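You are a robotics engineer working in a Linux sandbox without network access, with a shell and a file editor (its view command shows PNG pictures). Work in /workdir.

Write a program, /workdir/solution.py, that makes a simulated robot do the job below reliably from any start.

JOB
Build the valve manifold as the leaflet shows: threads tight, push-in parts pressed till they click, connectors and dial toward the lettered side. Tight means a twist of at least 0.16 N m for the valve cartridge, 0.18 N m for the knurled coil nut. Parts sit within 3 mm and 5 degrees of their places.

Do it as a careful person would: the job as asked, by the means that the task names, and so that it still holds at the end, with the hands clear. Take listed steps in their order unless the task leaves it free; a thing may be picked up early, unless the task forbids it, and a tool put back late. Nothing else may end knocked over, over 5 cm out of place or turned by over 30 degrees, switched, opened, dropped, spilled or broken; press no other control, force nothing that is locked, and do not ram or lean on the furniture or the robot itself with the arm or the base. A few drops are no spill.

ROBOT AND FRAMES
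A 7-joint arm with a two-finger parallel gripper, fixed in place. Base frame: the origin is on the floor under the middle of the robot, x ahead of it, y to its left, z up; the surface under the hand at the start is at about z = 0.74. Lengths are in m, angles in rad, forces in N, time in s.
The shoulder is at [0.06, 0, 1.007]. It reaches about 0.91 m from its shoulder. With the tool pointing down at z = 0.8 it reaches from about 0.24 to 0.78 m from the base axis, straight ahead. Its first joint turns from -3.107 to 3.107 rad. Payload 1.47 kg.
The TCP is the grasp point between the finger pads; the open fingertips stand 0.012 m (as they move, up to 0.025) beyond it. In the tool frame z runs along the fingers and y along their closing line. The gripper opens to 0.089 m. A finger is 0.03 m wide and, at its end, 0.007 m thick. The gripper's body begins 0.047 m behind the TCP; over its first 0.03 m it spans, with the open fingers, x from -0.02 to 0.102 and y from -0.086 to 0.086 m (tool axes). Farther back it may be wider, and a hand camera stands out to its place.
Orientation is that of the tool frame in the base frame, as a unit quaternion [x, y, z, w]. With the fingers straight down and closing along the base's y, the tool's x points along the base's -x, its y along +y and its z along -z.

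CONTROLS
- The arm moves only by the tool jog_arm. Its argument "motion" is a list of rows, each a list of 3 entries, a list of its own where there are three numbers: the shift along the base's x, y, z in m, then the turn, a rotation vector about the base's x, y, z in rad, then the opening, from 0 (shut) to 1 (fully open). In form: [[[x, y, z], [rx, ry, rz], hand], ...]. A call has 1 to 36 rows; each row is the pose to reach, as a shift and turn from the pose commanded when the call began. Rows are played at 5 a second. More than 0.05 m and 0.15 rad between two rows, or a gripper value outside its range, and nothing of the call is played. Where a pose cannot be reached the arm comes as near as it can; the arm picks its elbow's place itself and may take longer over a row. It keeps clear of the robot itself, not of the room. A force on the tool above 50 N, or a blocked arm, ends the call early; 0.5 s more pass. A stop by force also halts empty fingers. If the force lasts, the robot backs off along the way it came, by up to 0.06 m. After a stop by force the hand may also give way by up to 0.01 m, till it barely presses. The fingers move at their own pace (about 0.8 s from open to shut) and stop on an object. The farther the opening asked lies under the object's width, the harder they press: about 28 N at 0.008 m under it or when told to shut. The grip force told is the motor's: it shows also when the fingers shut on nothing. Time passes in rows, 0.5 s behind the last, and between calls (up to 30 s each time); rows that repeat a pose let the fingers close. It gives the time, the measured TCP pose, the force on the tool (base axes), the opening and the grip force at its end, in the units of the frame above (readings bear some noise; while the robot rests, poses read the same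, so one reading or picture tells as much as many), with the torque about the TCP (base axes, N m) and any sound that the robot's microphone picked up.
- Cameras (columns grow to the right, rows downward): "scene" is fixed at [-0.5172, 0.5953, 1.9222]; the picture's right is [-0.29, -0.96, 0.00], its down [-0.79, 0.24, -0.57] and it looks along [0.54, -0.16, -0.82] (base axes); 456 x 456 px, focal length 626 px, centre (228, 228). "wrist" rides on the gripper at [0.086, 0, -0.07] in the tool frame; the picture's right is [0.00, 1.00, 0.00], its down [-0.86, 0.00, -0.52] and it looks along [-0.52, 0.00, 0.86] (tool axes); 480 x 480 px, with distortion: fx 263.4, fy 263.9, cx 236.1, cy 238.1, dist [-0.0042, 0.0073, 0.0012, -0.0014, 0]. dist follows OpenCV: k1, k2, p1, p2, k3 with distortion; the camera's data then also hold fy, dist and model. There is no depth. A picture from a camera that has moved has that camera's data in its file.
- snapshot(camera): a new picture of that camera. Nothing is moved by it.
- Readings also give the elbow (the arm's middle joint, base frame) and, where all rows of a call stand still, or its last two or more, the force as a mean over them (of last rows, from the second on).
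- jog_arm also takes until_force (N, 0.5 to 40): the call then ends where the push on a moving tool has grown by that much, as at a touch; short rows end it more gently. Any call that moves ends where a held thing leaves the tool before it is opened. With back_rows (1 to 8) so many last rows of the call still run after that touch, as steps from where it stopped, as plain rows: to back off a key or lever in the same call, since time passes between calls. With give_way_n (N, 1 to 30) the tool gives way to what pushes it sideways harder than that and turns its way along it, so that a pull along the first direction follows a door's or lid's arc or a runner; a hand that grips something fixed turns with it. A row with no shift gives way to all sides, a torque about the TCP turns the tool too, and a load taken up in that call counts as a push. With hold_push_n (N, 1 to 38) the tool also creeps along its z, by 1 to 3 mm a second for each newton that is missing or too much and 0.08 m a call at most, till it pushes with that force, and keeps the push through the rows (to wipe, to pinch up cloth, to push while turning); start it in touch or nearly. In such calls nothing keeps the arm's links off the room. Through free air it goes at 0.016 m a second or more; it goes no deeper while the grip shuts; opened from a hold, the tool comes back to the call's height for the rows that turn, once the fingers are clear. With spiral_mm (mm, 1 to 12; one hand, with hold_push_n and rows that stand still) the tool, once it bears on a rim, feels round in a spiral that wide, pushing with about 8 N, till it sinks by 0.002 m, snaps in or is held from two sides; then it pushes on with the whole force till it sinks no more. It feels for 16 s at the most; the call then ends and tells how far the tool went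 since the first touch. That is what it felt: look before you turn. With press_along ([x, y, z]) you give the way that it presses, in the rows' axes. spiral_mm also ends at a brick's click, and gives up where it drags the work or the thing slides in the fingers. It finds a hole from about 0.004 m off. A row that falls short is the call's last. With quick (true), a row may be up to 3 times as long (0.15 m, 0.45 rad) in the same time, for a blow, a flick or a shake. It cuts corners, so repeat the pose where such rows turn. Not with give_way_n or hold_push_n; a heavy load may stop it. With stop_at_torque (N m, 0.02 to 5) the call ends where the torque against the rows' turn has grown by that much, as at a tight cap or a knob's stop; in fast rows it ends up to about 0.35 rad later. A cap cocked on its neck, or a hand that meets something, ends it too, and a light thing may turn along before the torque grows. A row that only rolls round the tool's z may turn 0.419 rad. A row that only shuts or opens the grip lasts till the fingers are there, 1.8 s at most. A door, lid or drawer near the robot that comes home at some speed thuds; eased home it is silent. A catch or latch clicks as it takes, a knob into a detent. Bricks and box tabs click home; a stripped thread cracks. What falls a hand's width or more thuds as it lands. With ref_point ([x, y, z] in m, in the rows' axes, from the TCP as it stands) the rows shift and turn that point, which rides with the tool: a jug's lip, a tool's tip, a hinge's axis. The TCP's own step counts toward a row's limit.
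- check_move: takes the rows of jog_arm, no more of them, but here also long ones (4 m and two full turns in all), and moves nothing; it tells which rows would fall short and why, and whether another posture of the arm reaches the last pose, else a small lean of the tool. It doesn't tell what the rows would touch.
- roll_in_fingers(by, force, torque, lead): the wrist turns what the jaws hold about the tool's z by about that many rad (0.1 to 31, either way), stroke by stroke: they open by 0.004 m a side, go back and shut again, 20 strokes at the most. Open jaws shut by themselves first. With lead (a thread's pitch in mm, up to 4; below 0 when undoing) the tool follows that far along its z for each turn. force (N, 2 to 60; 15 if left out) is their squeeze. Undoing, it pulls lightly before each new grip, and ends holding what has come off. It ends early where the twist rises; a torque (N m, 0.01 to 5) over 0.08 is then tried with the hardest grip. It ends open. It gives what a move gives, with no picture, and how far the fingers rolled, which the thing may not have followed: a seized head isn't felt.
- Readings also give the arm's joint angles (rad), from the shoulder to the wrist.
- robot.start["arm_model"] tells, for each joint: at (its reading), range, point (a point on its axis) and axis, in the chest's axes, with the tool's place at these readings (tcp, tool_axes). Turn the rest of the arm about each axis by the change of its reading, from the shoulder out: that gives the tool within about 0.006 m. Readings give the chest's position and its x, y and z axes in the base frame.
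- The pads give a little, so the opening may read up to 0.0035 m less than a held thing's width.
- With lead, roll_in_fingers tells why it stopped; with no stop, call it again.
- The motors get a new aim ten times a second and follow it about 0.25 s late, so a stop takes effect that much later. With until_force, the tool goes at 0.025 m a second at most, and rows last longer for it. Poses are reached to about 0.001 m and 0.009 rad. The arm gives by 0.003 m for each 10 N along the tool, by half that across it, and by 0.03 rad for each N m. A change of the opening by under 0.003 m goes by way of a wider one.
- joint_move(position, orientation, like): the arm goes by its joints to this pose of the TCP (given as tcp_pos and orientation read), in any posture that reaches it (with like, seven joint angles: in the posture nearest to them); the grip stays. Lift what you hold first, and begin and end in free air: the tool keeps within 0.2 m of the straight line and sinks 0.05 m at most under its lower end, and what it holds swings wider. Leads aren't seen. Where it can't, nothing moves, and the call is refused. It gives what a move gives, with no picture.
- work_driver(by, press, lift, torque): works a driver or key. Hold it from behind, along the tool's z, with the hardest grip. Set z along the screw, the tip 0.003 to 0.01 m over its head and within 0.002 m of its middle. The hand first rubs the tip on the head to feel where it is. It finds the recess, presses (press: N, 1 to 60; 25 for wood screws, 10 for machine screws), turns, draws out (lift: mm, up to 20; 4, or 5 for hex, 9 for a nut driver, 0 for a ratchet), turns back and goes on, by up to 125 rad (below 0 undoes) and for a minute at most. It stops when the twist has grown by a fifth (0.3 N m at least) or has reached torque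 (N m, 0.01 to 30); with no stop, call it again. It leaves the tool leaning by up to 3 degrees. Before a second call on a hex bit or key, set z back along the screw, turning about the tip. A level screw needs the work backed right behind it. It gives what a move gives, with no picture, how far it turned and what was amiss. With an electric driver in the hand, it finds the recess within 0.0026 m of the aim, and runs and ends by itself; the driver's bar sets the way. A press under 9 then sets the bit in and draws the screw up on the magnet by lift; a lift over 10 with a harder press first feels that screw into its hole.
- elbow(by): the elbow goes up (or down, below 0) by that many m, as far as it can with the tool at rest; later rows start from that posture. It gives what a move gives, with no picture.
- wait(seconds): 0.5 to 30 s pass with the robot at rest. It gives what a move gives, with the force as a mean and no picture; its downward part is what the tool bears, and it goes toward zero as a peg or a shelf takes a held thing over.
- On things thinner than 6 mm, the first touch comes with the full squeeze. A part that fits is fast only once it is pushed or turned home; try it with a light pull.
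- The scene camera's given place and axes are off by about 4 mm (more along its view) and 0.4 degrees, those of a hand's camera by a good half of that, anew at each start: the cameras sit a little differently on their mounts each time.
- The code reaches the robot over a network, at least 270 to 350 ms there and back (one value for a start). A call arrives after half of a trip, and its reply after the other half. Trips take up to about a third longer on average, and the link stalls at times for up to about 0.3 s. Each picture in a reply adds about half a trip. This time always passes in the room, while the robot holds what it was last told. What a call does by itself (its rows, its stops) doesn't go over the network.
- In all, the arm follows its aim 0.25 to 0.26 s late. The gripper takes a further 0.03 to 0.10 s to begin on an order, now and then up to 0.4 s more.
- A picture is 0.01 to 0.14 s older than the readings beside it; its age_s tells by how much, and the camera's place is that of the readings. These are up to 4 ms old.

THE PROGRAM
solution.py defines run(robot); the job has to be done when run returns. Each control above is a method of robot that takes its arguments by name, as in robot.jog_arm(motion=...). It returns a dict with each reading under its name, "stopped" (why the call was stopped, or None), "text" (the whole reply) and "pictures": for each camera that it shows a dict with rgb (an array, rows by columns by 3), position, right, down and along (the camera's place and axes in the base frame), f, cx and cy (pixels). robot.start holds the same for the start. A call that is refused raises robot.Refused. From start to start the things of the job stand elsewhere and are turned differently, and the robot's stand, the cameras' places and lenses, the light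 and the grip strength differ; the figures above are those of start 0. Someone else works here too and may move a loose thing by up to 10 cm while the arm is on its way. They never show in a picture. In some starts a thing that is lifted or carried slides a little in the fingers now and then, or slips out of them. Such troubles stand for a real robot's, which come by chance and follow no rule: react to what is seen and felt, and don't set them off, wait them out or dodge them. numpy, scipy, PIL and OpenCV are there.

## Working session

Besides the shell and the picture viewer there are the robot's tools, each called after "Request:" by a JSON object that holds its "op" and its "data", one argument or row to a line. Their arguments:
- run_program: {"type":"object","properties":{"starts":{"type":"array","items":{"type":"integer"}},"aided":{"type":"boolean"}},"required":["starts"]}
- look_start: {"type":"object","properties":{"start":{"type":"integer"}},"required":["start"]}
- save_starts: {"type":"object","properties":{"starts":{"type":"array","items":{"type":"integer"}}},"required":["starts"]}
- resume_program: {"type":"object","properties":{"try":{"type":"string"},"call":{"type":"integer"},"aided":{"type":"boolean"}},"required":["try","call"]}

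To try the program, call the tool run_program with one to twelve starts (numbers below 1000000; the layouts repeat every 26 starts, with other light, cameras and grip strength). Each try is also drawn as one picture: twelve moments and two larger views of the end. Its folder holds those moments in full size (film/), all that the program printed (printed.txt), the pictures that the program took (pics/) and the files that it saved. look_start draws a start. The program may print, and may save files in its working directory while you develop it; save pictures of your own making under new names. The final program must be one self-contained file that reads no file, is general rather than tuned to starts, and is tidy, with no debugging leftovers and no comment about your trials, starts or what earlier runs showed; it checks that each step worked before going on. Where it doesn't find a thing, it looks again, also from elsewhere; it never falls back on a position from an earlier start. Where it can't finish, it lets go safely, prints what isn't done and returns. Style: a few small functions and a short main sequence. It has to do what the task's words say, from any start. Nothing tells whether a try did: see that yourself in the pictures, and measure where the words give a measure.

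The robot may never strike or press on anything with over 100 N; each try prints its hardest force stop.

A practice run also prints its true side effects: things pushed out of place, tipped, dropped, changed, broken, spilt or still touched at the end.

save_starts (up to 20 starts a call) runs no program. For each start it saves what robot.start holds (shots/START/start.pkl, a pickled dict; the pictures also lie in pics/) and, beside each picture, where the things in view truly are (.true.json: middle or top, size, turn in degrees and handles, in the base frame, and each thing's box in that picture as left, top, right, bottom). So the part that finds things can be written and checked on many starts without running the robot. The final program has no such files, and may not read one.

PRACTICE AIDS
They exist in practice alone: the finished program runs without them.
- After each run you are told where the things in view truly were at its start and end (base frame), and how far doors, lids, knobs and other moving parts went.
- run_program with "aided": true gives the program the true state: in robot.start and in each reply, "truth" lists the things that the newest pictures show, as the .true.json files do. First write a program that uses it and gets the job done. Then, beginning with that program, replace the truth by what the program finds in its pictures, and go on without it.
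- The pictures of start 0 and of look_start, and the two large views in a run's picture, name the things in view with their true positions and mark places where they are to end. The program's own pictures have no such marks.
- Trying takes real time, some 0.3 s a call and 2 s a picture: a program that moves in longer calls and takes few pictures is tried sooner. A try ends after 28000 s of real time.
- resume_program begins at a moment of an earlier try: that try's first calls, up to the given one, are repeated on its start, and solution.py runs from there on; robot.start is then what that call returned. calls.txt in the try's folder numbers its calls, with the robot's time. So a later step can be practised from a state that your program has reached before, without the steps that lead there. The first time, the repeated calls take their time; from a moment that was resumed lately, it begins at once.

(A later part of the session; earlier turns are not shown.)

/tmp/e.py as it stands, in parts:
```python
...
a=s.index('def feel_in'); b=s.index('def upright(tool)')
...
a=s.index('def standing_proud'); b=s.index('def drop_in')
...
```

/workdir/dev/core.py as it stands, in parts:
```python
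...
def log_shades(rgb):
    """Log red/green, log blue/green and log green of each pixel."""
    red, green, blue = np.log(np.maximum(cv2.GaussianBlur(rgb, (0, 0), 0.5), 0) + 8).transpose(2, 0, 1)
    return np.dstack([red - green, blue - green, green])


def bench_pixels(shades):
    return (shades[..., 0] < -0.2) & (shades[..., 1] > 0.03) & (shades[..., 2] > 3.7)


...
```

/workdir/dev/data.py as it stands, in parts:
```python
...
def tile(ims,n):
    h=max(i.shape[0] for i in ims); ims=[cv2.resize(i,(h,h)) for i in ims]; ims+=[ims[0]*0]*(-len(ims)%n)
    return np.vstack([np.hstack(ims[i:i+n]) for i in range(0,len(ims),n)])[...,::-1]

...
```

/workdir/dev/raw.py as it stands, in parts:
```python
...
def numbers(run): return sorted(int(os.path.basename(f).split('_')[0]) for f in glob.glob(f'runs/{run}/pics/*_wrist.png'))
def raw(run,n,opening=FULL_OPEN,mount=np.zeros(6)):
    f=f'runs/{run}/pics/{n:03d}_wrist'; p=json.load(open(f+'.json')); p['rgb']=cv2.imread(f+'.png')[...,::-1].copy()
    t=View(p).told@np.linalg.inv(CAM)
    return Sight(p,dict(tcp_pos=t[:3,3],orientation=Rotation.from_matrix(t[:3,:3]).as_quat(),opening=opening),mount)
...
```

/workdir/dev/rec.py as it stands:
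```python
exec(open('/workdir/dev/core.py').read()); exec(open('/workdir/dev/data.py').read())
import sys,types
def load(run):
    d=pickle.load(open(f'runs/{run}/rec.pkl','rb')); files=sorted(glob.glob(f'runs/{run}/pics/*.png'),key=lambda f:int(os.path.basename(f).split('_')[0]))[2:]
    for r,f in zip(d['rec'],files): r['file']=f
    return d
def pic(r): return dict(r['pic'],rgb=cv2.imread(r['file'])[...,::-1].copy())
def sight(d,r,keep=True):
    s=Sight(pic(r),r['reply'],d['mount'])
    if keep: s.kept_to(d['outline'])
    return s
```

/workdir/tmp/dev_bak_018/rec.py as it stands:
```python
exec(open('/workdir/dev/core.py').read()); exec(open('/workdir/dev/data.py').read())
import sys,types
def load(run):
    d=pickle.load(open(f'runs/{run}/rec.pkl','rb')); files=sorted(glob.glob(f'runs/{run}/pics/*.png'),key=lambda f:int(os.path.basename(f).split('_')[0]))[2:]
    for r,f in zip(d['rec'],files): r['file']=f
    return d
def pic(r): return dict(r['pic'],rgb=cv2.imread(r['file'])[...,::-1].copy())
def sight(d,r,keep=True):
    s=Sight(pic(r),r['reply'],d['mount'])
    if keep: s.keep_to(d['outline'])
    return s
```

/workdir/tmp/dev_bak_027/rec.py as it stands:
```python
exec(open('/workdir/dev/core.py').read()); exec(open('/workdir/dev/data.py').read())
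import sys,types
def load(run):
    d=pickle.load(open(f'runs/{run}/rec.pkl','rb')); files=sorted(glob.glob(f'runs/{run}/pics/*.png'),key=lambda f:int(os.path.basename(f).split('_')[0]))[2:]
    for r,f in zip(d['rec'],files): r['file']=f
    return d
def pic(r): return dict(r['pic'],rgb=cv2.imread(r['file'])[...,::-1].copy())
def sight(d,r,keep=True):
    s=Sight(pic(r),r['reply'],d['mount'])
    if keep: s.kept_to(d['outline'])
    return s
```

View /workdir/tmp/a.png

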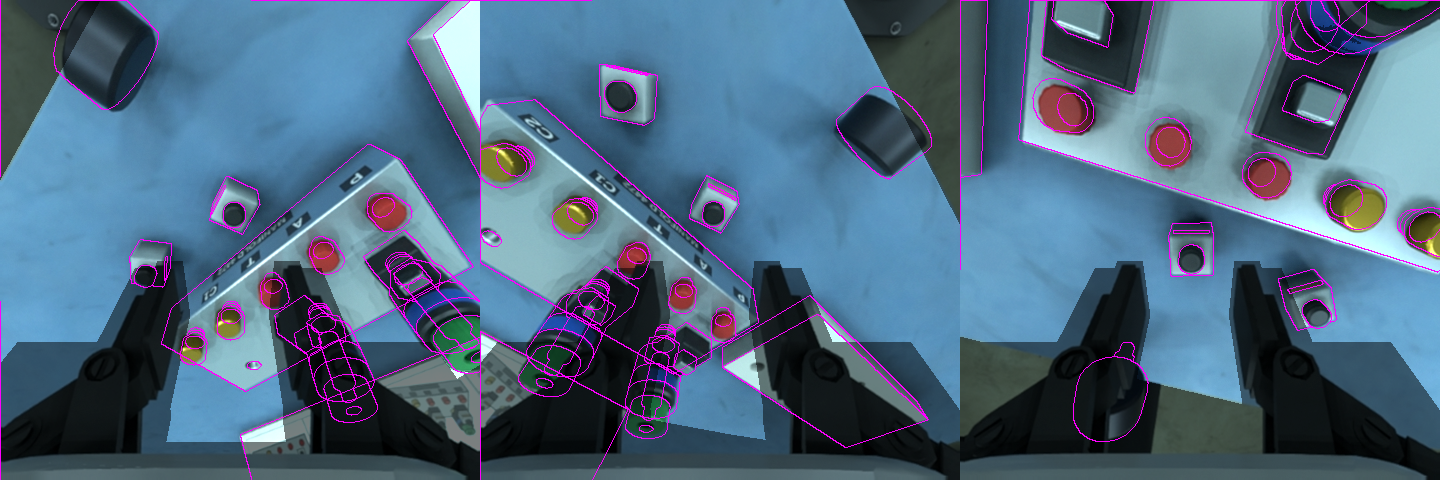

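```bash
cd /workdir; cat > dev/t37.py <<'E'
exec(open('/workdir/dev/raw.py').read())
from multiprocessing import Pool
def one(run):
    old=[];new=[];ns=numbers(run);sh=[]
    for n in ns:
        s=log_shades(cv2.imread(f'runs/{run}/pics/{n:03d}_wrist.png')[...,::-1].astype(np.float32))[::3,::3]
        m=bench_pixels(s); b=np.where(m,s[...,1]-s[...,0],0); m2=b>max(np.quantile(b,.95)-.18,.2)
        old.append(np.median(s[m],0)); new.append(np.median(s[m2],0)); sh.append(m2.mean())
    old,new=np.array(old),np.array(new); ref=np.median(new,0); e=lambda a:np.abs(a-ref)[:,:2].max(1)
    return f'{run} ref {ref} old bad {(e(old)>.06).sum()} max {e(old).max():.2f} | new bad {[ns[i] for i in np.flatnonzero(e(new)>.06)][:5]} max {e(new).max():.2f} share min {min(sh):.2f} of {len(ns)}'
if __name__=='__main__':
    runs=sorted(os.path.basename(f) for a in sys.argv[1:] for f in glob.glob(f'runs/{a}*'))
    with Pool(2) as P:
        for m in P.imap(one,runs): print(m,flush=True)
E
OMP_NUM_THREADS=1 python dev/t37.py 017 020 023 026 028 029
```

```text
017_start104 ref [-0.373  0.188  4.854] old bad 0 max 0.03 | new bad [] max 0.03 share min 0.34 of 91
017_start106 ref [-0.335  0.196  4.585] old bad 0 max 0.03 | new bad [] max 0.03 share min 0.27 of 80
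017_start107 ref [-0.345  0.172  4.505] old bad 0 max 0.03 | new bad [] max 0.03 share min 0.26 of 134
017_start109 ref [-0.384  0.218  4.488] old bad 0 max 0.04 | new bad [] max 0.03 share min 0.25 of 130
017_start110 ref [-0.408  0.223  4.72 ] old bad 0 max 0.05 | new bad [] max 0.03 share min 0.28 of 150
017_start112 ref [-0.382  0.242  4.819] old bad 0 max 0.05 | new bad [] max 0.03 share min 0.31 of 106
020_start105 ref [-0.384  0.218  4.744] old bad 0 max 0.03 | new bad [] max 0.03 share min 0.30 of 146
020_start109 ref [-0.378  0.213  4.491] old bad 0 max 0.04 | new bad [] max 0.02 share min 0.31 of 55
020_start110 ref [-0.398  0.217  4.711] old bad 0 max 0.05 | new bad [] max 0.02 share min 0.31 of 109
020_start112 ref [-0.374  0.237  4.82 ] old bad 0 max 0.04 | new bad [] max 0.03 share min 0.27 of 120
020_start120 ref [-0.358  0.191  4.654] old bad 0 max 0.04 | new bad [] max 0.03 share min 0.04 of 86
020_start128 ref [-0.379  0.214  4.57 ] old bad 0 max 0.02 | new bad [] max 0.03 share min 0.27 of 128
023_start130 ref [-0.355  0.163  4.721] old bad 0 max 0.03 | new bad [] max 0.03 share min 0.24 of 264
023_start131 ref [-0.355  0.162  4.729] old bad 0 max 0.03 | new bad [] max 0.03 share min 0.30 of 182
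023_start132 ref [-0.337  0.183  4.67 ] old bad 0 max 0.03 | new bad [] max 0.03 share min 0.33 of 178
023_start133 ref [-0.354  0.187  4.653] old bad 0 max 0.03 | new bad [] max 0.03 share min 0.33 of 170
023_start135 ref [-0.256  0.097  4.545] old bad 0 max 0.03 | new bad [] max 0.03 share min 0.30 of 168
023_start146 ref [-0.348  0.184  4.8  ] old bad 0 max 0.03 | new bad [] max 0.03 share min 0.04 of 176
026_start140 ref [-0.392  0.173  4.762] old bad 0 max 0.03 | new bad [] max 0.03 share min 0.32 of 135
026_start141 ref [-0.311  0.172  4.569] old bad 0 max 0.03 | new bad [] max 0.03 share min 0.28 of 131
026_start142 ref [-0.389  0.209  4.782] old bad 0 max 0.05 | new bad [] max 0.04 share min 0.29 of 131
026_start143 ref [-0.284  0.12   4.496] old bad 0 max 0.03 | new bad [] max 0.03 share min 0.30 of 123
026_start144 ref [-0.267  0.121  4.654] old bad 0 max 0.02 | new bad [] max 0.02 share min 0.31 of 125
026_start145 ref [-0.342  0.178  4.7  ] old bad 0 max 0.02 | new bad [] max 0.02 share min 0.32 of 123
028_start151 ref [-0.321  0.176  4.57 ] old bad 0 max 0.03 | new bad [] max 0.03 share min 0.19 of 160
028_start152 ref [-0.38   0.22   4.628] old bad 0 max 0.03 | new bad [] max 0.02 share min 0.19 of 109
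028_start153 ref [-0.374  0.201  4.593] old bad 0 max 0.03 | new bad [] max 0.02 share min 0.15 of 92
028_start155 ref [-0.406  0.182  4.89 ] old bad 0 max 0.04 | new bad [] max 0.03 share min 0.16 of 114
029_start177 ref [-0.333  0.165  4.651] old bad 0 max 0.03 | new bad [] max 0.03 share min 0.34 of 110
029_start178 ref [-0.319  0.188  4.636] old bad 0 max 0.02 | new bad [] max 0.02 share min 0.33 of 97
029_start179 ref [-0.358  0.158  4.896] old bad 0 max 0.03 | new bad [] max 0.02 share min 0.17 of 160
029_start181 ref [-0.391  0.214  4.815] old bad 0 max 0.04 | new bad [] max 0.03 share min 0.25 of 100
029_start182 ref [-0.371  0.168  4.806] old bad 0 max 0.03 | new bad [] max 0.03 share min 0.21 of 57
029_start184 ref [-0.258  0.088  4.553] old bad 0 max 0.02 | new bad [] max 0.02 share min 0.27 of 115
029_start185 ref [-0.354  0.203  4.564] old bad 0 max 0.03 | new bad [] max 0.03 share min 0.35 of 100
029_start189 ref [-0.363  0.195  4.558] old bad 0 max 0.03 | new bad [] max 0.02 share min 0.25 of 115
029_start191 ref [-0.298  0.127  4.331] old bad 0 max 0.02 | new bad [] max 0.02 share min 0.31 of 143
029_start198 ref [-0.449  0.229  4.788] old bad 13 max 0.20 | new bad [26] max 0.20 share min 0.14 of 225
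```

```bash
cd /workdir; python - <<'E'
exec(open('/workdir/dev/raw.py').read())
ims=[]
for n in (24,26,28):
    im=cv2.imread(f'runs/029_start198/pics/{n:03d}_wrist.png')[...,::-1].copy(); s=log_shades(im.astype(np.float32)); b=(s[...,1]-s[...,0])*(s[...,2]>3.7)
    print(n,np.quantile(b,[.5,.8,.9,.95,.97,.99])); ims.append(im)
cv2.imwrite('tmp/a.png',tile(ims,3))
E
```

```text
[ WARN:0@1.093] global loadsave.cpp:275 findDecoder imread_('runs/029_start198/pics/024_wrist.png'): can't open/read file: check file path/integrity
Traceback (most recent call last):
  File "<stdin>", line 4, in <module>
TypeError: 'NoneType' object is not subscriptable
```

View /workdir/tmp/a.png

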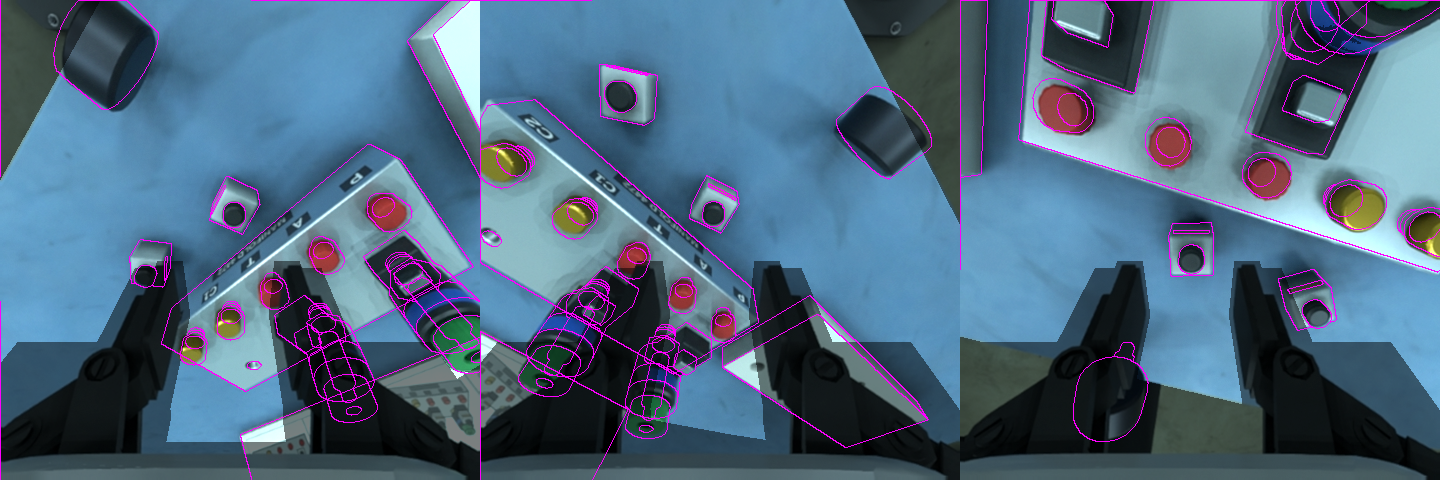

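```bash
cd /workdir; ls dev; wc -l dev/*.py solution.py | tail -60; cat dev/mk.sh
```

```text
a_head.py
a_i_shapes.py
b_arm.py
ba.py
base.py
c_view.py
core.py
d_sight.py
data.py
e1.py
e10.py
e11.py
e12.py
e13.py
e2.py
e3.py
e4.py
e5.py
e6.py
e7.py
e8.py
e9.py
ed.py
eh.py
f_plan.py
g_cell.py
h_job.py
lg.sh
log.py
mk.sh
raw.py
rec.py
t1.py
t10.py
t11.py
t12.py
t13.py
t14.py
t15.py
t16.py
t17.py
t18.py
t19.py
t2.py
t20.py
t21.py
t22.py
t23.py
t24.py
t25.py
t26.py
t27.py
t28.py
t29.py
t3.py
t30.py
t31.py
t32.py
t33.py
t34.py
t35.py
t36.py
t37.py
t4.py
t5.py
t6.py
t7.py
t8.py
t9.py
    21 dev/e1.py
    12 dev/e10.py
    10 dev/e11.py
    21 dev/e12.py
     9 dev/e13.py
    26 dev/e2.py
    49 dev/e3.py
    22 dev/e4.py
    26 dev/e5.py
    16 dev/e6.py
    10 dev/e7.py
     7 dev/e8.py
    11 dev/e9.py
     3 dev/ed.py
    45 dev/eh.py
   177 dev/f_plan.py
   129 dev/g_cell.py
   256 dev/h_job.py
    90 dev/log.py
    14 dev/raw.py
    11 dev/rec.py
    33 dev/t1.py
    14 dev/t10.py
    18 dev/t11.py
    47 dev/t12.py
    15 dev/t13.py
     9 dev/t14.py
    10 dev/t15.py
    12 dev/t16.py
    15 dev/t17.py
     6 dev/t18.py
    15 dev/t19.py
    11 dev/t2.py
    25 dev/t20.py
    15 dev/t21.py
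     9 dev/t22.py
    11 dev/t23.py
    14 dev/t24.py
     8 dev/t25.py
    10 dev/t26.py
     9 dev/t27.py
    16 dev/t28.py
    15 dev/t29.py
    18 dev/t3.py
     9 dev/t30.py
    42 dev/t31.py
    12 dev/t32.py
     7 dev/t33.py
    17 dev/t34.py
    11 dev/t35.py
    14 dev/t36.py
    14 dev/t37.py
    21 dev/t4.py
    18 dev/t5.py
    50 dev/t6.py
    19 dev/t7.py
    13 dev/t8.py
    24 dev/t9.py
  1329 solution.py
  5179 total
#!/bin/bash
cd /workdir; cat dev/[a-d]_*.py dev/[f-z]_*.py > dev/core.py; cat dev/core.py dev/log.py "$@" > solution.py
```

```bash
cd /workdir; cat dev/a_head.py dev/a_i_shapes.py dev/b_arm.py dev/c_view.py
```

```text
"""Builds the valve manifold.

The hand camera surveys the bench, and things are found by matching coloured solid models to its pictures.
Each part is looked at again from close by, stood up if it lies, and fitted by touch: dropped in, pressed till it
clicks or screwed tight. After a slip or a miss the bench is looked over and the step is tried again.
"""
import itertools
import re
from collections import namedtuple

import cv2
import numpy as np
from scipy.optimize import least_squares
from scipy.spatial import ConvexHull, cKDTree
from scipy.spatial.transform import Rotation

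UP = np.array([0.0, 0.0, 1.0])
BENCH = 0.74                    # height of the bench
DECK = BENCH + 0.042            # height of the block's top
SHOULDER = np.array([0.06, 0.0, 1.007])
FULL_OPEN = 0.0887
HIGH = 0.93                     # height of the TCP on its way from place to place

# The block's bores as x, y, radius. Its x runs along the lettered side, its y away from it.
BORES = np.array([[-92, 0, 6.5], [-46, 0, 6.5], [0, 0, 6.5], [46, 0, 8], [92, 0, 8],
                  [-78, 62, 9.8], [-2, 62, 9.8], [78, 62, 6]]) / 1000


class Trouble(Exception):
    """A step did not work out, and can be tried again."""


class DeadEnd(Exception):
    """A step did not work out, and trying again would not help."""


# ---------------------------------------------------------------- geometry

def spin(vector):
    return cv2.Rodrigues(np.asarray(vector, float))[0]


def rotvec(matrix):
    return Rotation.from_matrix(matrix).as_rotvec()


def pose(position=(0, 0, 0), rotation=np.eye(3)):
    matrix = np.eye(4)
    matrix[:3, :3], matrix[:3, 3] = rotation, position
    return matrix


def flat_pose(x, y, z, yaw):
    return pose((x, y, z), spin(UP * yaw))


def moved(frame, shift):
    return pose(shift) @ frame


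def apply(frame, points):
    return np.asarray(points) @ frame[:3, :3].T + frame[:3, 3]


def distance(a, b):
    return np.linalg.norm(np.subtract(a, b), axis=-1)


def tool_pose(reply):
    return pose(reply["tcp_pos"], Rotation.from_quat(reply["orientation"]).as_matrix())


def wrap(angle):
    return (angle + np.pi) % (2 * np.pi) - np.pi


def heading(angle):
    return np.array([np.cos(angle), np.sin(angle), 0.0])


def yaw_of(frame):
    return np.arctan2(-frame[0, 1], frame[1, 1])


def bearing(point):
    return np.arctan2(point[1] - SHOULDER[1], point[0] - SHOULDER[0])


def reach_of(point):
    return distance(point[:2], SHOULDER[:2])


def around_robot(reach, turn, height):
    return SHOULDER * [1, 1, 0] + reach * heading(turn) + UP * height


def hand_axes(yaw, lean=0.0):
    """Fingers down with the camera toward yaw; a positive lean raises the camera's side."""
    return spin(UP * yaw) @ spin([0, -lean, 0]) @ np.diag([1.0, -1.0, -1.0])


# ---------------------------------------------------------------- shapes

BLUE, RED, GREEN, BRASS, GAUZE, BLACK, GREY, STEEL, CREAM, BAND, ORANGE = range(11)    # BLUE is the bench's


def rod(radius, low, high, sides=16):
    """Corners of a rod along z, from measures in mm."""
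    turns = np.arange(sides) * 2 * np.pi / sides
    return np.array([[radius * np.cos(t), radius * np.sin(t), z] for z in {low, high} for t in turns]) / 1000


def box(xs, ys, zs):
    """Points on the edges of a box, from its limits in mm."""
    lines = [np.linspace(a, b, 2 + int(abs(b - a) // 40)) for a, b in (xs, ys, zs)]
    return np.array([p for p in itertools.product(*lines)
                     if sum(v in (line[0], line[-1]) for v, line in zip(p, lines)) >= 2]) / 1000


def dial(radius, back, front):
    """A round of the gauge's case, whose dial looks along x."""
    return rod(radius, back, front, 24)[:, [2, 0, 1]] + [0, 0, 0.044]


def skin(corners, gap=0.003):
    """Points all over the outside of a convex solid."""
    points = []
    for a, b, c in corners[ConvexHull(corners).simplices]:
        count = int(max(np.linalg.norm(b - a), np.linalg.norm(c - a), np.linalg.norm(c - b)) / gap) + 2
        i, j = np.triu_indices(count)
        points.append(a + np.outer(i, b - a) / (count - 1) + np.outer(count - 1 - j, c - a) / (count - 1))
    points = np.vstack(points)
    return points[np.unique(np.round(points / gap * 1.3), axis=0, return_index=True)[1]]


class Shape:
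    """Convex solids as (colour, corners, marks...); a mark is a flat patch (colour, corners) on its solid.

    The origin is at the middle of the foot. The rests are the ways in which the thing can lie,
    as (tilt, turn about its own axis) in degrees.
    """

    def __init__(self, *solids, rests=((0, 0),), gap=0.003):
        self.solids = solids
        self.corners = np.vstack([solid[1] for solid in solids])
        self.middles = np.array([solid[1].mean(0) for solid in solids])
        self.middle = (self.corners.min(0) + self.corners.max(0)) / 2
        self.radius = np.linalg.norm(self.corners - self.middle, axis=1).max()
        self.skin = np.vstack([skin(solid[1], gap) for solid in solids])
        self.rests = [spin([0, np.radians(tilt), 0]) @ spin(UP * np.radians(turn)) for tilt, turn in rests]


ENDS_ALIKE, ANY_WAY = ((0, 0), (90, 0)), ((0, 0), (90, 0), (180, 0))
SHAPES = {
    "block": Shape((STEEL, box((-114, 114), (-20, 88), (-42, 0)),
                    *[(BLACK, rod(1000 * r, 0, 0) + [x, y, 0]) for x, y, r in BORES]), gap=0.004),
    "rack": Shape((GREY, box((-134, 134), (-60, 60), (0, 24)), (CREAM, box((-134, 134), (-60, 60), (24, 24)))),
                  gap=0.004),
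    "leaflet": Shape((CREAM, np.vstack([box((-212, 212), (-2, 2), (0, 302)) @ spin([0.47, 0, 0]),
                                        box((-212, 212), (0, 180), (0, 1))])), gap=0.008),
    "strainer": Shape((GAUZE, rod(8, 0, 16)), (BRASS, rod(8.2, 16, 18), (GAUZE, rod(5.5, 18, 18))), rests=ENDS_ALIKE),
    "poppet": Shape((STEEL, rod(5.8, 0, 3)), (BLACK, rod(6.5, 3, 5.5)), (STEEL, rod(6.8, 5.5, 22)), rests=ANY_WAY),
    "cartridge": Shape((STEEL, rod(8.5, 0, 3.5)), (BLACK, rod(9, 3.5, 6)), (STEEL, rod(9, 6, 17)),
                       (BRASS, rod(15, 17, 29, 6)), (STEEL, rod(7, 29, 67)), (STEEL, rod(4, 67, 76)),
                       rests=((0, 0), (99, 90))),
    "bung": Shape((BRASS, rod(7, 0, 3)), (BLACK, rod(7.5, 3, 5.5)), (BRASS, rod(7.3, 5.5, 10)),
                  (BRASS, rod(10.4, 10, 24)), rests=ANY_WAY),
    "stopper": Shape((RED, rod(5.7, 0, 9)), (RED, rod(9.4, 9, 23)), rests=ANY_WAY),
    "coil": Shape((BLACK, rod(19, 0, 19, 24)), (BAND, rod(19, 19, 32, 24)), (BLACK, rod(18.7, 32, 40, 24)),
                  (BLACK, box((13, 48), (-14, 14), (0, 16))), (STEEL, box((30, 39), (-6.5, 6.5), (16, 26))),
                  rests=((0, 0), (180, 0), (151, 0), (90, 80), (90, -80))),
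    "nut": Shape((GREEN, rod(14, 0, 15, 20), (BLACK, rod(4.5, 15, 15)), (BLACK, rod(4.5, 0, 0))),
                 rests=ENDS_ALIKE),
    "connector": Shape((GREY, box((-13, 13), (-13, 13), (0, 26)),
                        *[(ORANGE, box((x, x), (-11, 11), (16, 20))) for x in (-13, 13)]),
                       (BLACK, rod(7.3, 26, 35)), rests=((0, 0), (90, 0), (90, 90), (180, 0))),
    "gauge": Shape((BRASS, rod(5, 0, 12)), (BRASS, rod(8, 12, 23, 6)),
                   (BLACK, dial(22, -10.5, 10.5), (CREAM, dial(19.5, 10.5, 10.5))),
                   rests=((0, 0), (90, 180), (90, 0), (67, 90), (67, -90))),
}


class Thing:
    def __init__(self, kind, frame):
        self.kind, self.shape, self.frame = kind, SHAPES[kind], frame
        self.middle = apply(frame, self.shape.middle)
        self.upright = frame[2, 2] > 0.98

    def skin(self):
        return apply(self.frame, self.shape.skin)

    def nudged(self, shift, turn=0.0):
        """The thing shifted, and turned about the upright through its middle."""
        rotation = spin(UP * turn)
        return Thing(self.kind, pose(self.middle + shift - rotation @ self.middle, rotation) @ self.frame)

    def turned_over(self):
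        return Thing(self.kind, self.frame @ pose(self.shape.middle * [0, 0, 2], spin([np.pi, 0, 0])))

    def hides(self, point, eye):
        skin = self.skin()
        nearest = skin[np.linalg.norm(skin - point, axis=1).argmin()]
        return self.kind == "leaflet" or (nearest - point) @ (eye - nearest) > 0


def resting(kind, rest, x, y, yaw, level=BENCH):
    """The thing lying in this way on a surface, with its middle over x, y."""
    shape, rotation = SHAPES[kind], spin(UP * yaw) @ rest
    middle = rotation @ shape.middle
    return Thing(kind, pose((x - middle[0], y - middle[1], level - (shape.corners @ rotation[2]).min()), rotation))


def tip_reach(width):
    """How far the fingertips stand beyond the TCP at this opening."""
    return np.sqrt(0.055 ** 2 - (width / 2 - 0.009) ** 2) - 0.030


def hand_boxes(width, play=0.0):
    """Fingers, links, body, camera and wrist as boxes (low, high) in the tool frame; the fingers may open by play."""
    inner, outer, tip = width / 2, width / 2 + play, tip_reach(width)
    finger = np.array([[(-0.015, inner, -0.047), (0.015, outer + 0.008, tip)],
                       [(-0.015, inner, -0.047), (0.015, outer + 0.016, tip - 0.005)],
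                       [(-0.019, inner, -0.047), (0.019, outer + 0.036, tip - 0.043)]])
    other = finger.copy()
    other[..., 1] = -finger[:, ::-1, 1]
    side = max(0.054, outer + 0.042)
    return np.vstack([finger, other, [[(-0.020, -side, -0.100), (0.030, side, -0.047)],
                                      [(-0.042, -0.054, -0.160), (0.042, 0.054, -0.077)],
                                      [(0.000, -0.030, -0.160), (0.104, 0.030, -0.044)],
                                      [(-0.060, -0.060, -0.310), (0.060, 0.060, -0.160)]]])


def box_corners(boxes):
    return np.array([list(itertools.product(*np.transpose(limits))) for limits in boxes])


# ---------------------------------------------------------------- arm

class Arm:
    """Moves the tool by absolute poses and keeps the latest readings."""

    def __init__(self, robot):
        self.robot, self.model = robot, robot.start["arm_model"]
        self.chest = np.array(robot.start["chest position"])
        self.reply, self.aim = robot.start, tool_pose(robot.start)
        self.width = FULL_OPEN      # the opening asked for
        self.load = 0.0             # the width of what is held
        self.clicked = False

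    @property
    def tool(self):
        return tool_pose(self.reply)

    def chain(self, angles):
        """The tool's pose and the joints' points and axes at these joint angles."""
        frame, points, axes = pose(self.chest), [], []
        for point, axis, turn in zip(self.model["point"], self.model["axis"], angles - self.model["at"]):
            points.append(apply(frame, point))
            axes.append(frame[:3, :3] @ axis)
            rotation = spin(np.multiply(axis, turn))
            frame = frame @ pose(point - rotation @ point, rotation)
        tool = frame @ pose(self.model["tcp"], np.transpose(self.model["tool_axes"]))
        return tool, np.array(points), np.array(axes)

    def posture(self, goal):
        """Joint angles for this pose with the elbow up, or None if it is not in easy reach."""
        wrist = apply(goal, (0, 0, -0.247))
        if not 0.17 < reach_of(wrist) < 0.78:
            return None
        toward = bearing(wrist)
        angles = np.array([toward, 0.4, 0, 1.8, 0, 0.9, wrap(toward - yaw_of(goal) + np.pi)])
        free = [0, 1, 3, 4, 5, 6]
        for _ in range(25):
            tool, points, axes = self.chain(angles)
            error = np.r_[goal[:3, 3] - tool[:3, 3], cv2.Rodrigues(goal[:3, :3] @ tool[:3, :3].T)[0].ravel()]
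            if np.abs(error).max() < 1e-3:
                angles[6] = wrap(angles[6])
                low, high = np.transpose(self.model["range"])
                easy = np.all((angles > low + 0.15) & (angles < high - 0.15)) and 0.42 < angles[3] < 2.9
                return angles if easy and abs(angles[5]) > 0.2 else None
            jacobian = np.vstack([np.cross(axes, tool[:3, 3] - points).T, axes.T])[:, free]
            step = np.linalg.solve(jacobian.T @ jacobian + 1e-4 * np.eye(6), jacobian.T @ error)
            angles[free] += step * min(1, 0.4 / np.abs(step).max())
        return None

    def note(self, reply, goal=None):
        """Takes in a move's reply; the goal is given where the move was to end there."""
        short = reply["stopped"] or any("out of reach" in key for key in reply)
        self.reply = reply
        self.aim = self.tool if short or goal is None else goal
        self.clicked |= "snap" in str(reply.get("heard"))
        if self.load and (reply["opening"] < self.load - 0.004 or "left" in (reply["stopped"] or "")):
            self.load = 0.0
            width = self.note(self.robot.wait(seconds=1.5))["opening"]
            self.load = width if width > 0.005 else 0.0
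            raise Trouble("the part slipped in the fingers")
        return reply

    def jog(self, goal, step=0.04, rest=0, **feel):
        """Goes straight to the goal in rows of this step, then rests for some rows."""
        shift, turn = goal[:3, 3] - self.aim[:3, 3], rotvec(goal[:3, :3] @ self.aim[:3, :3].T)
        count = int(np.clip(np.ceil(max(np.linalg.norm(shift) / step, np.linalg.norm(turn) / 0.13)), 1, 36 - rest))
        shares = np.minimum(np.arange(1, count + rest + 1) / count, 1)
        rows = [[(shift * s).tolist(), (turn * s).tolist(), self.width / FULL_OPEN] for s in shares]
        return self.note(self.robot.jog_arm(motion=rows, **feel), None if "hold_push_n" in feel else goal)

    def bend(self, goal, angles):
        """Goes to the goal by the joints, in a posture like these angles; goes straight if that is refused."""
        position, orientation = goal[:3, 3].tolist(), Rotation.from_matrix(goal[:3, :3]).as_quat().tolist()
        try:
            return self.note(self.robot.joint_move(position=position, orientation=orientation,
                                                   like=angles.tolist()), goal)
        except self.robot.Refused:
            return self.jog(goal)

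    def go(self, goal, move=jog, **how):
        """Goes through free air to the goal, and checks that it got there."""
        if "left" in (move(self, goal, **how)["stopped"] or ""):       # this tells of a part lost before
            move(self, goal, **how)
        if self.reply["stopped"] or distance(self.tool[:3, 3], goal[:3, 3]) > 0.012:
            raise Trouble("a move fell short")

    def grip(self, width):
        self.width, self.load = min(width, FULL_OPEN), 0.0
        return self.jog(self.aim)["opening"]

    def rise(self, by):
        """Goes up out of a touch, which may have left the tool a little beside its aim."""
        self.go(moved(self.aim, UP * by), step=0.02, rest=1)
        self.aim = pose(self.tool[:3, 3], self.aim[:3, :3])

    def above(self, goal):
        return self.tool[2, 3] - goal[2, 3]

    def feel_to(self, goal, force=5.0, step=0.005):
        """Goes to the goal or till it touches; tells how far above the goal it ended."""
        self.jog(goal, step, until_force=force)
        return self.above(goal)

    def push(self, force):
        """Pushes along the fingers with this force and eases off again; gives way sideways so as to cock nothing."""
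        for push in (force, 1):
            self.jog(self.aim, rest=7, hold_push_n=push, give_way_n=1.5)

    def roll(self, by, torque):
        """Screws what is between the fingers on, and ends open; tells why it stopped, if it did."""
        self.load = 0.0
        reply = self.note(self.robot.roll_in_fingers(by=by, lead=np.sign(by) * 1.5, torque=torque))
        self.width = reply["opening"]
        return reply["stopped"] or ""

    def picture(self, camera="wrist"):
        return self.robot.snapshot(camera=camera)["pictures"][camera]

    def swing(self, goal):
        """Goes to a high goal by the joints, which also brings the elbow back up; a long way is taken in stages."""
        start, end = np.array(self.reply["joint angles"]), self.posture(goal)
        if end is None:
            raise Trouble("a place is out of reach")
        count = int(np.abs((end - start)[[0, 4, 5]] / (0.9, 0.7, 0.7)).max()) + 1
        for angles in np.linspace(start, end, count + 1)[1:]:
            self.go(goal if np.allclose(angles, end) else lifted(self.chain(angles)[0]), Arm.bend, angles=angles)

    def travel(self, goal):
        """Goes up, in toward the robot, round, out and down to the goal; a goal close by is reached more directly."""
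        def through(*stages):
            for stage in stages:
                if np.abs(stage - self.aim).max() > 0.004 and (stage is goal or np.abs(stage - goal).max() > 0.004):
                    self.go(stage, rest=int(stage is goal))

        turn = np.linalg.norm(rotvec(goal[:3, :3] @ self.aim[:3, :3].T))
        if distance(goal[:2, 3], self.aim[:2, 3]) > 0.12 or turn > 0.3:
            through(lifted(self.aim), drawn_in(self.aim))
            self.swing(drawn_in(goal))
        through(lifted(self.aim), lifted(goal), goal)


def lifted(tool):
    """The pose raised to where the hand and its load pass over everything on the bench."""
    return moved(tool, UP * max(0.0, HIGH + 0.04 * np.hypot(*tool[:2, 2]) - tool[2, 3]))


def drawn_in(tool):
    """The lifted pose, drawn in so far that the hand passes in front of the leaflet."""
    return moved(lifted(tool), -heading(bearing(tool[:3, 3])) * max(0.0, reach_of(tool[:3, 3]) - 0.6))


# ---------------------------------------------------------------- pictures

class View:
    """A picture freed of distortion, with its camera's place corrected by the mount's error."""

    def __init__(self, picture, mount=np.zeros(6)):
        self.lens = np.array([[picture["f"], 0, picture["cx"]],
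                              [0, picture.get("fy", picture["f"]), picture["cy"]], [0, 0, 1]])
        height, width = picture["rgb"].shape[:2]
        maps = cv2.initUndistortRectifyMap(self.lens, np.array(picture.get("dist", np.zeros(5))), None,
                                           self.lens, (width, height), cv2.CV_32F)
        self.rgb = cv2.remap(picture["rgb"], *maps, cv2.INTER_CUBIC, borderMode=cv2.BORDER_REPLICATE).astype(np.float32)
        axes = np.transpose([picture["right"], picture["down"], picture["along"]])
        self.told = pose(picture["position"], Rotation.from_matrix(axes).as_matrix())
        self.remount(mount)

    def remount(self, mount):
        self.frame = self.told @ pose(mount[:3], spin(mount[3:]))
        self.eye = self.frame[:3, 3]
        self.matrix = self.frame[:3, :3] @ self.lens.T

    def pixels(self, points):
        rays = (points - self.eye) @ self.matrix
        return rays[..., :2] / np.maximum(rays[..., 2:], 1e-3)

    def on_plane(self, pixels, height):
        pixels = np.asarray(pixels, float)
        rays = np.concatenate([pixels, np.ones_like(pixels[..., :1])], -1) @ np.linalg.inv(self.matrix)
        return self.eye + rays * (height - self.eye[2]) / rays[..., 2:]

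    def sample(self, image, points):
        """The image's values at a two-dimensional array of points in space."""
        pixels = self.pixels(points).astype(np.float32)
        return cv2.remap(image, pixels[..., 0], pixels[..., 1], cv2.INTER_LINEAR)


def grid(frame, xs, ys):
    x, y = np.meshgrid(xs, ys)
    return apply(frame, np.dstack([x, y, 0 * x]))


# ---------------------------------------------------------------- the block

def dark_spots(view):
    """Middles of the round dark spots of about a bore's size at the height of the block's top."""
    span = np.arange(-0.4, 0.4, 0.001)
    points = grid(pose(view.on_plane((240, 160), DECK)), span, span)
    grey = view.sample(view.rgb[..., 1], points)
    around = cv2.morphologyEx(grey, cv2.MORPH_CLOSE, np.ones((25, 25), np.uint8))
    _, _, stats, middles = cv2.connectedComponentsWithStats((grey < 0.75 * around).astype(np.uint8))
    return np.array([points[round(v), round(u), :2] for (_, _, w, h, area), (u, v) in zip(stats, middles)
                     if 8 <= min(w, h) and max(w, h) <= min(25, 1.4 * min(w, h)) and area > 0.5 * w * h])


def match_bores(spots):
    """The block's pose if its pattern of bores is among these spots."""
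    best, found = 5.5, None
    spots, bores = spots.reshape(-1, 2) @ [1, 1j], BORES[:, :2] @ [1, 1j]
    for a, b in itertools.permutations(spots, 2):
        for i, j in ((0, 4), (5, 7), (1, 3)):
            turn = (b - a) / (bores[j] - bores[i])
            if abs(abs(turn) - 1) < 0.04:
                origin = a - turn * bores[i]
                misses = np.abs((origin + turn * bores)[:, None] - spots).min(1)
                score = np.clip(1.5 - misses / 0.004, 0, 1).sum()
                if score > best:
                    best, found = score, flat_pose(origin.real, origin.imag, DECK, np.angle(turn))
    return found


def bore_rims(view, block, bores, reach):
    """For each bore in sight, the pixels at which the picture turns from dark to light around it."""
    turns = np.linspace(0, 2 * np.pi, 36, endpoint=False)
    spokes = np.c_[np.cos(turns), np.sin(turns), 0 * turns]
    rims = []
    for index in bores:
        x, y, radius = BORES[index]
        radii = radius + np.linspace(-reach, reach, 41)
        points = apply(block, [x, y, 0] + spokes[:, None] * radii[:, None])
        pixels = view.pixels(points)
        if pixels.min() > 2 and pixels[..., 0].max() < 477 and pixels[..., 1].max() < 275:
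            rise = np.gradient(cv2.GaussianBlur(view.sample(view.rgb[..., 1], points), (9, 1), 2), axis=1)
            rims.append((view, index, pixels[np.arange(len(turns)), rise.argmax(1)]))
    return rims


def rim_misses(rims, block):
    """How far, in mm, the rims' pixels lie from the bores of a block at this pose."""
    misses = [np.linalg.norm(view.on_plane(pixels, DECK) - apply(block, [*BORES[index, :2], 0]), axis=1)
              - BORES[index, 2] for view, index, pixels in rims]
    return 1000 * np.concatenate([miss - 0.8 * np.median(miss) for miss in misses])    # glare narrows a bore


def calibrate(views, block):
    """Finds the block's pose and the hand camera's mounting error from views from several sides."""
    def misses(values):
        for view in views:
            view.remount(values[3:])
        return np.r_[rim_misses(rims, flat_pose(*values[:2], DECK, values[2])), values[3:] * 100]

    values = np.r_[block[:2, 3], yaw_of(block), np.zeros(6)]
    seen = [match_bores(dark_spots(view)) for view in views]
    rims = [rim for view, at in zip(views, seen) if at is not None for rim in bore_rims(view, at, range(8), 0.003)]
    for _ in range(2):
        if len(rims) < 8:
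            raise Trouble("the block's bores are not seen")
        values = least_squares(misses, values, loss="soft_l1", f_scale=0.2, x_scale=1e-3).x
        error = np.median(np.abs(misses(values)))
        block = flat_pose(*values[:2], DECK, values[2])
        rims = [rim for view in views for rim in bore_rims(view, block, range(8), 0.0015)]
    return block, values[3:], error


def edge_offsets(view, block, reach):
    """How far out the edge of the block's top is seen at points all round it, and how its x, y and yaw bear on that."""
    corners = np.array([(-114, -20, 0), (114, -20, 0), (114, 88, 0), (-114, 88, 0)]) / 1000
    sides = np.roll(corners, -1, axis=0) - corners
    points = np.vstack([corners + share * sides for share in np.linspace(0.06, 0.94, 40)])
    normals = np.tile(np.cross(sides, UP) / np.linalg.norm(sides, axis=1)[:, None], (40, 1))
    offsets = np.linspace(-reach, reach, 61)
    red = view.sample(view.rgb[..., 0], apply(block, points[:, None] + normals[:, None] * offsets[:, None]))
    return (offsets[np.gradient(cv2.GaussianBlur(red, (13, 1), 3), axis=1).argmin(1)],
            np.c_[normals[:, :2], np.cross(points, normals)[:, 2]])


def follow_edges(view, block, usual):
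    """The block's pose near this one at which its edges have their usual offsets, or None if there is none."""
    for reach in (0.01, 0.004, 0.0025):
        offsets, effects = edge_offsets(view, block, reach)
        fit = least_squares(lambda values: effects @ values + usual - offsets, np.zeros(3), loss="cauchy",
                            f_scale=reach / 8, x_scale=1e-3, gtol=None)
        block = block @ flat_pose(*fit.x[:2], 0, fit.x[2])
    return block if (np.abs(fit.fun) < 0.0006).reshape(-1, 2).mean(0).min() > 0.45 else None
```

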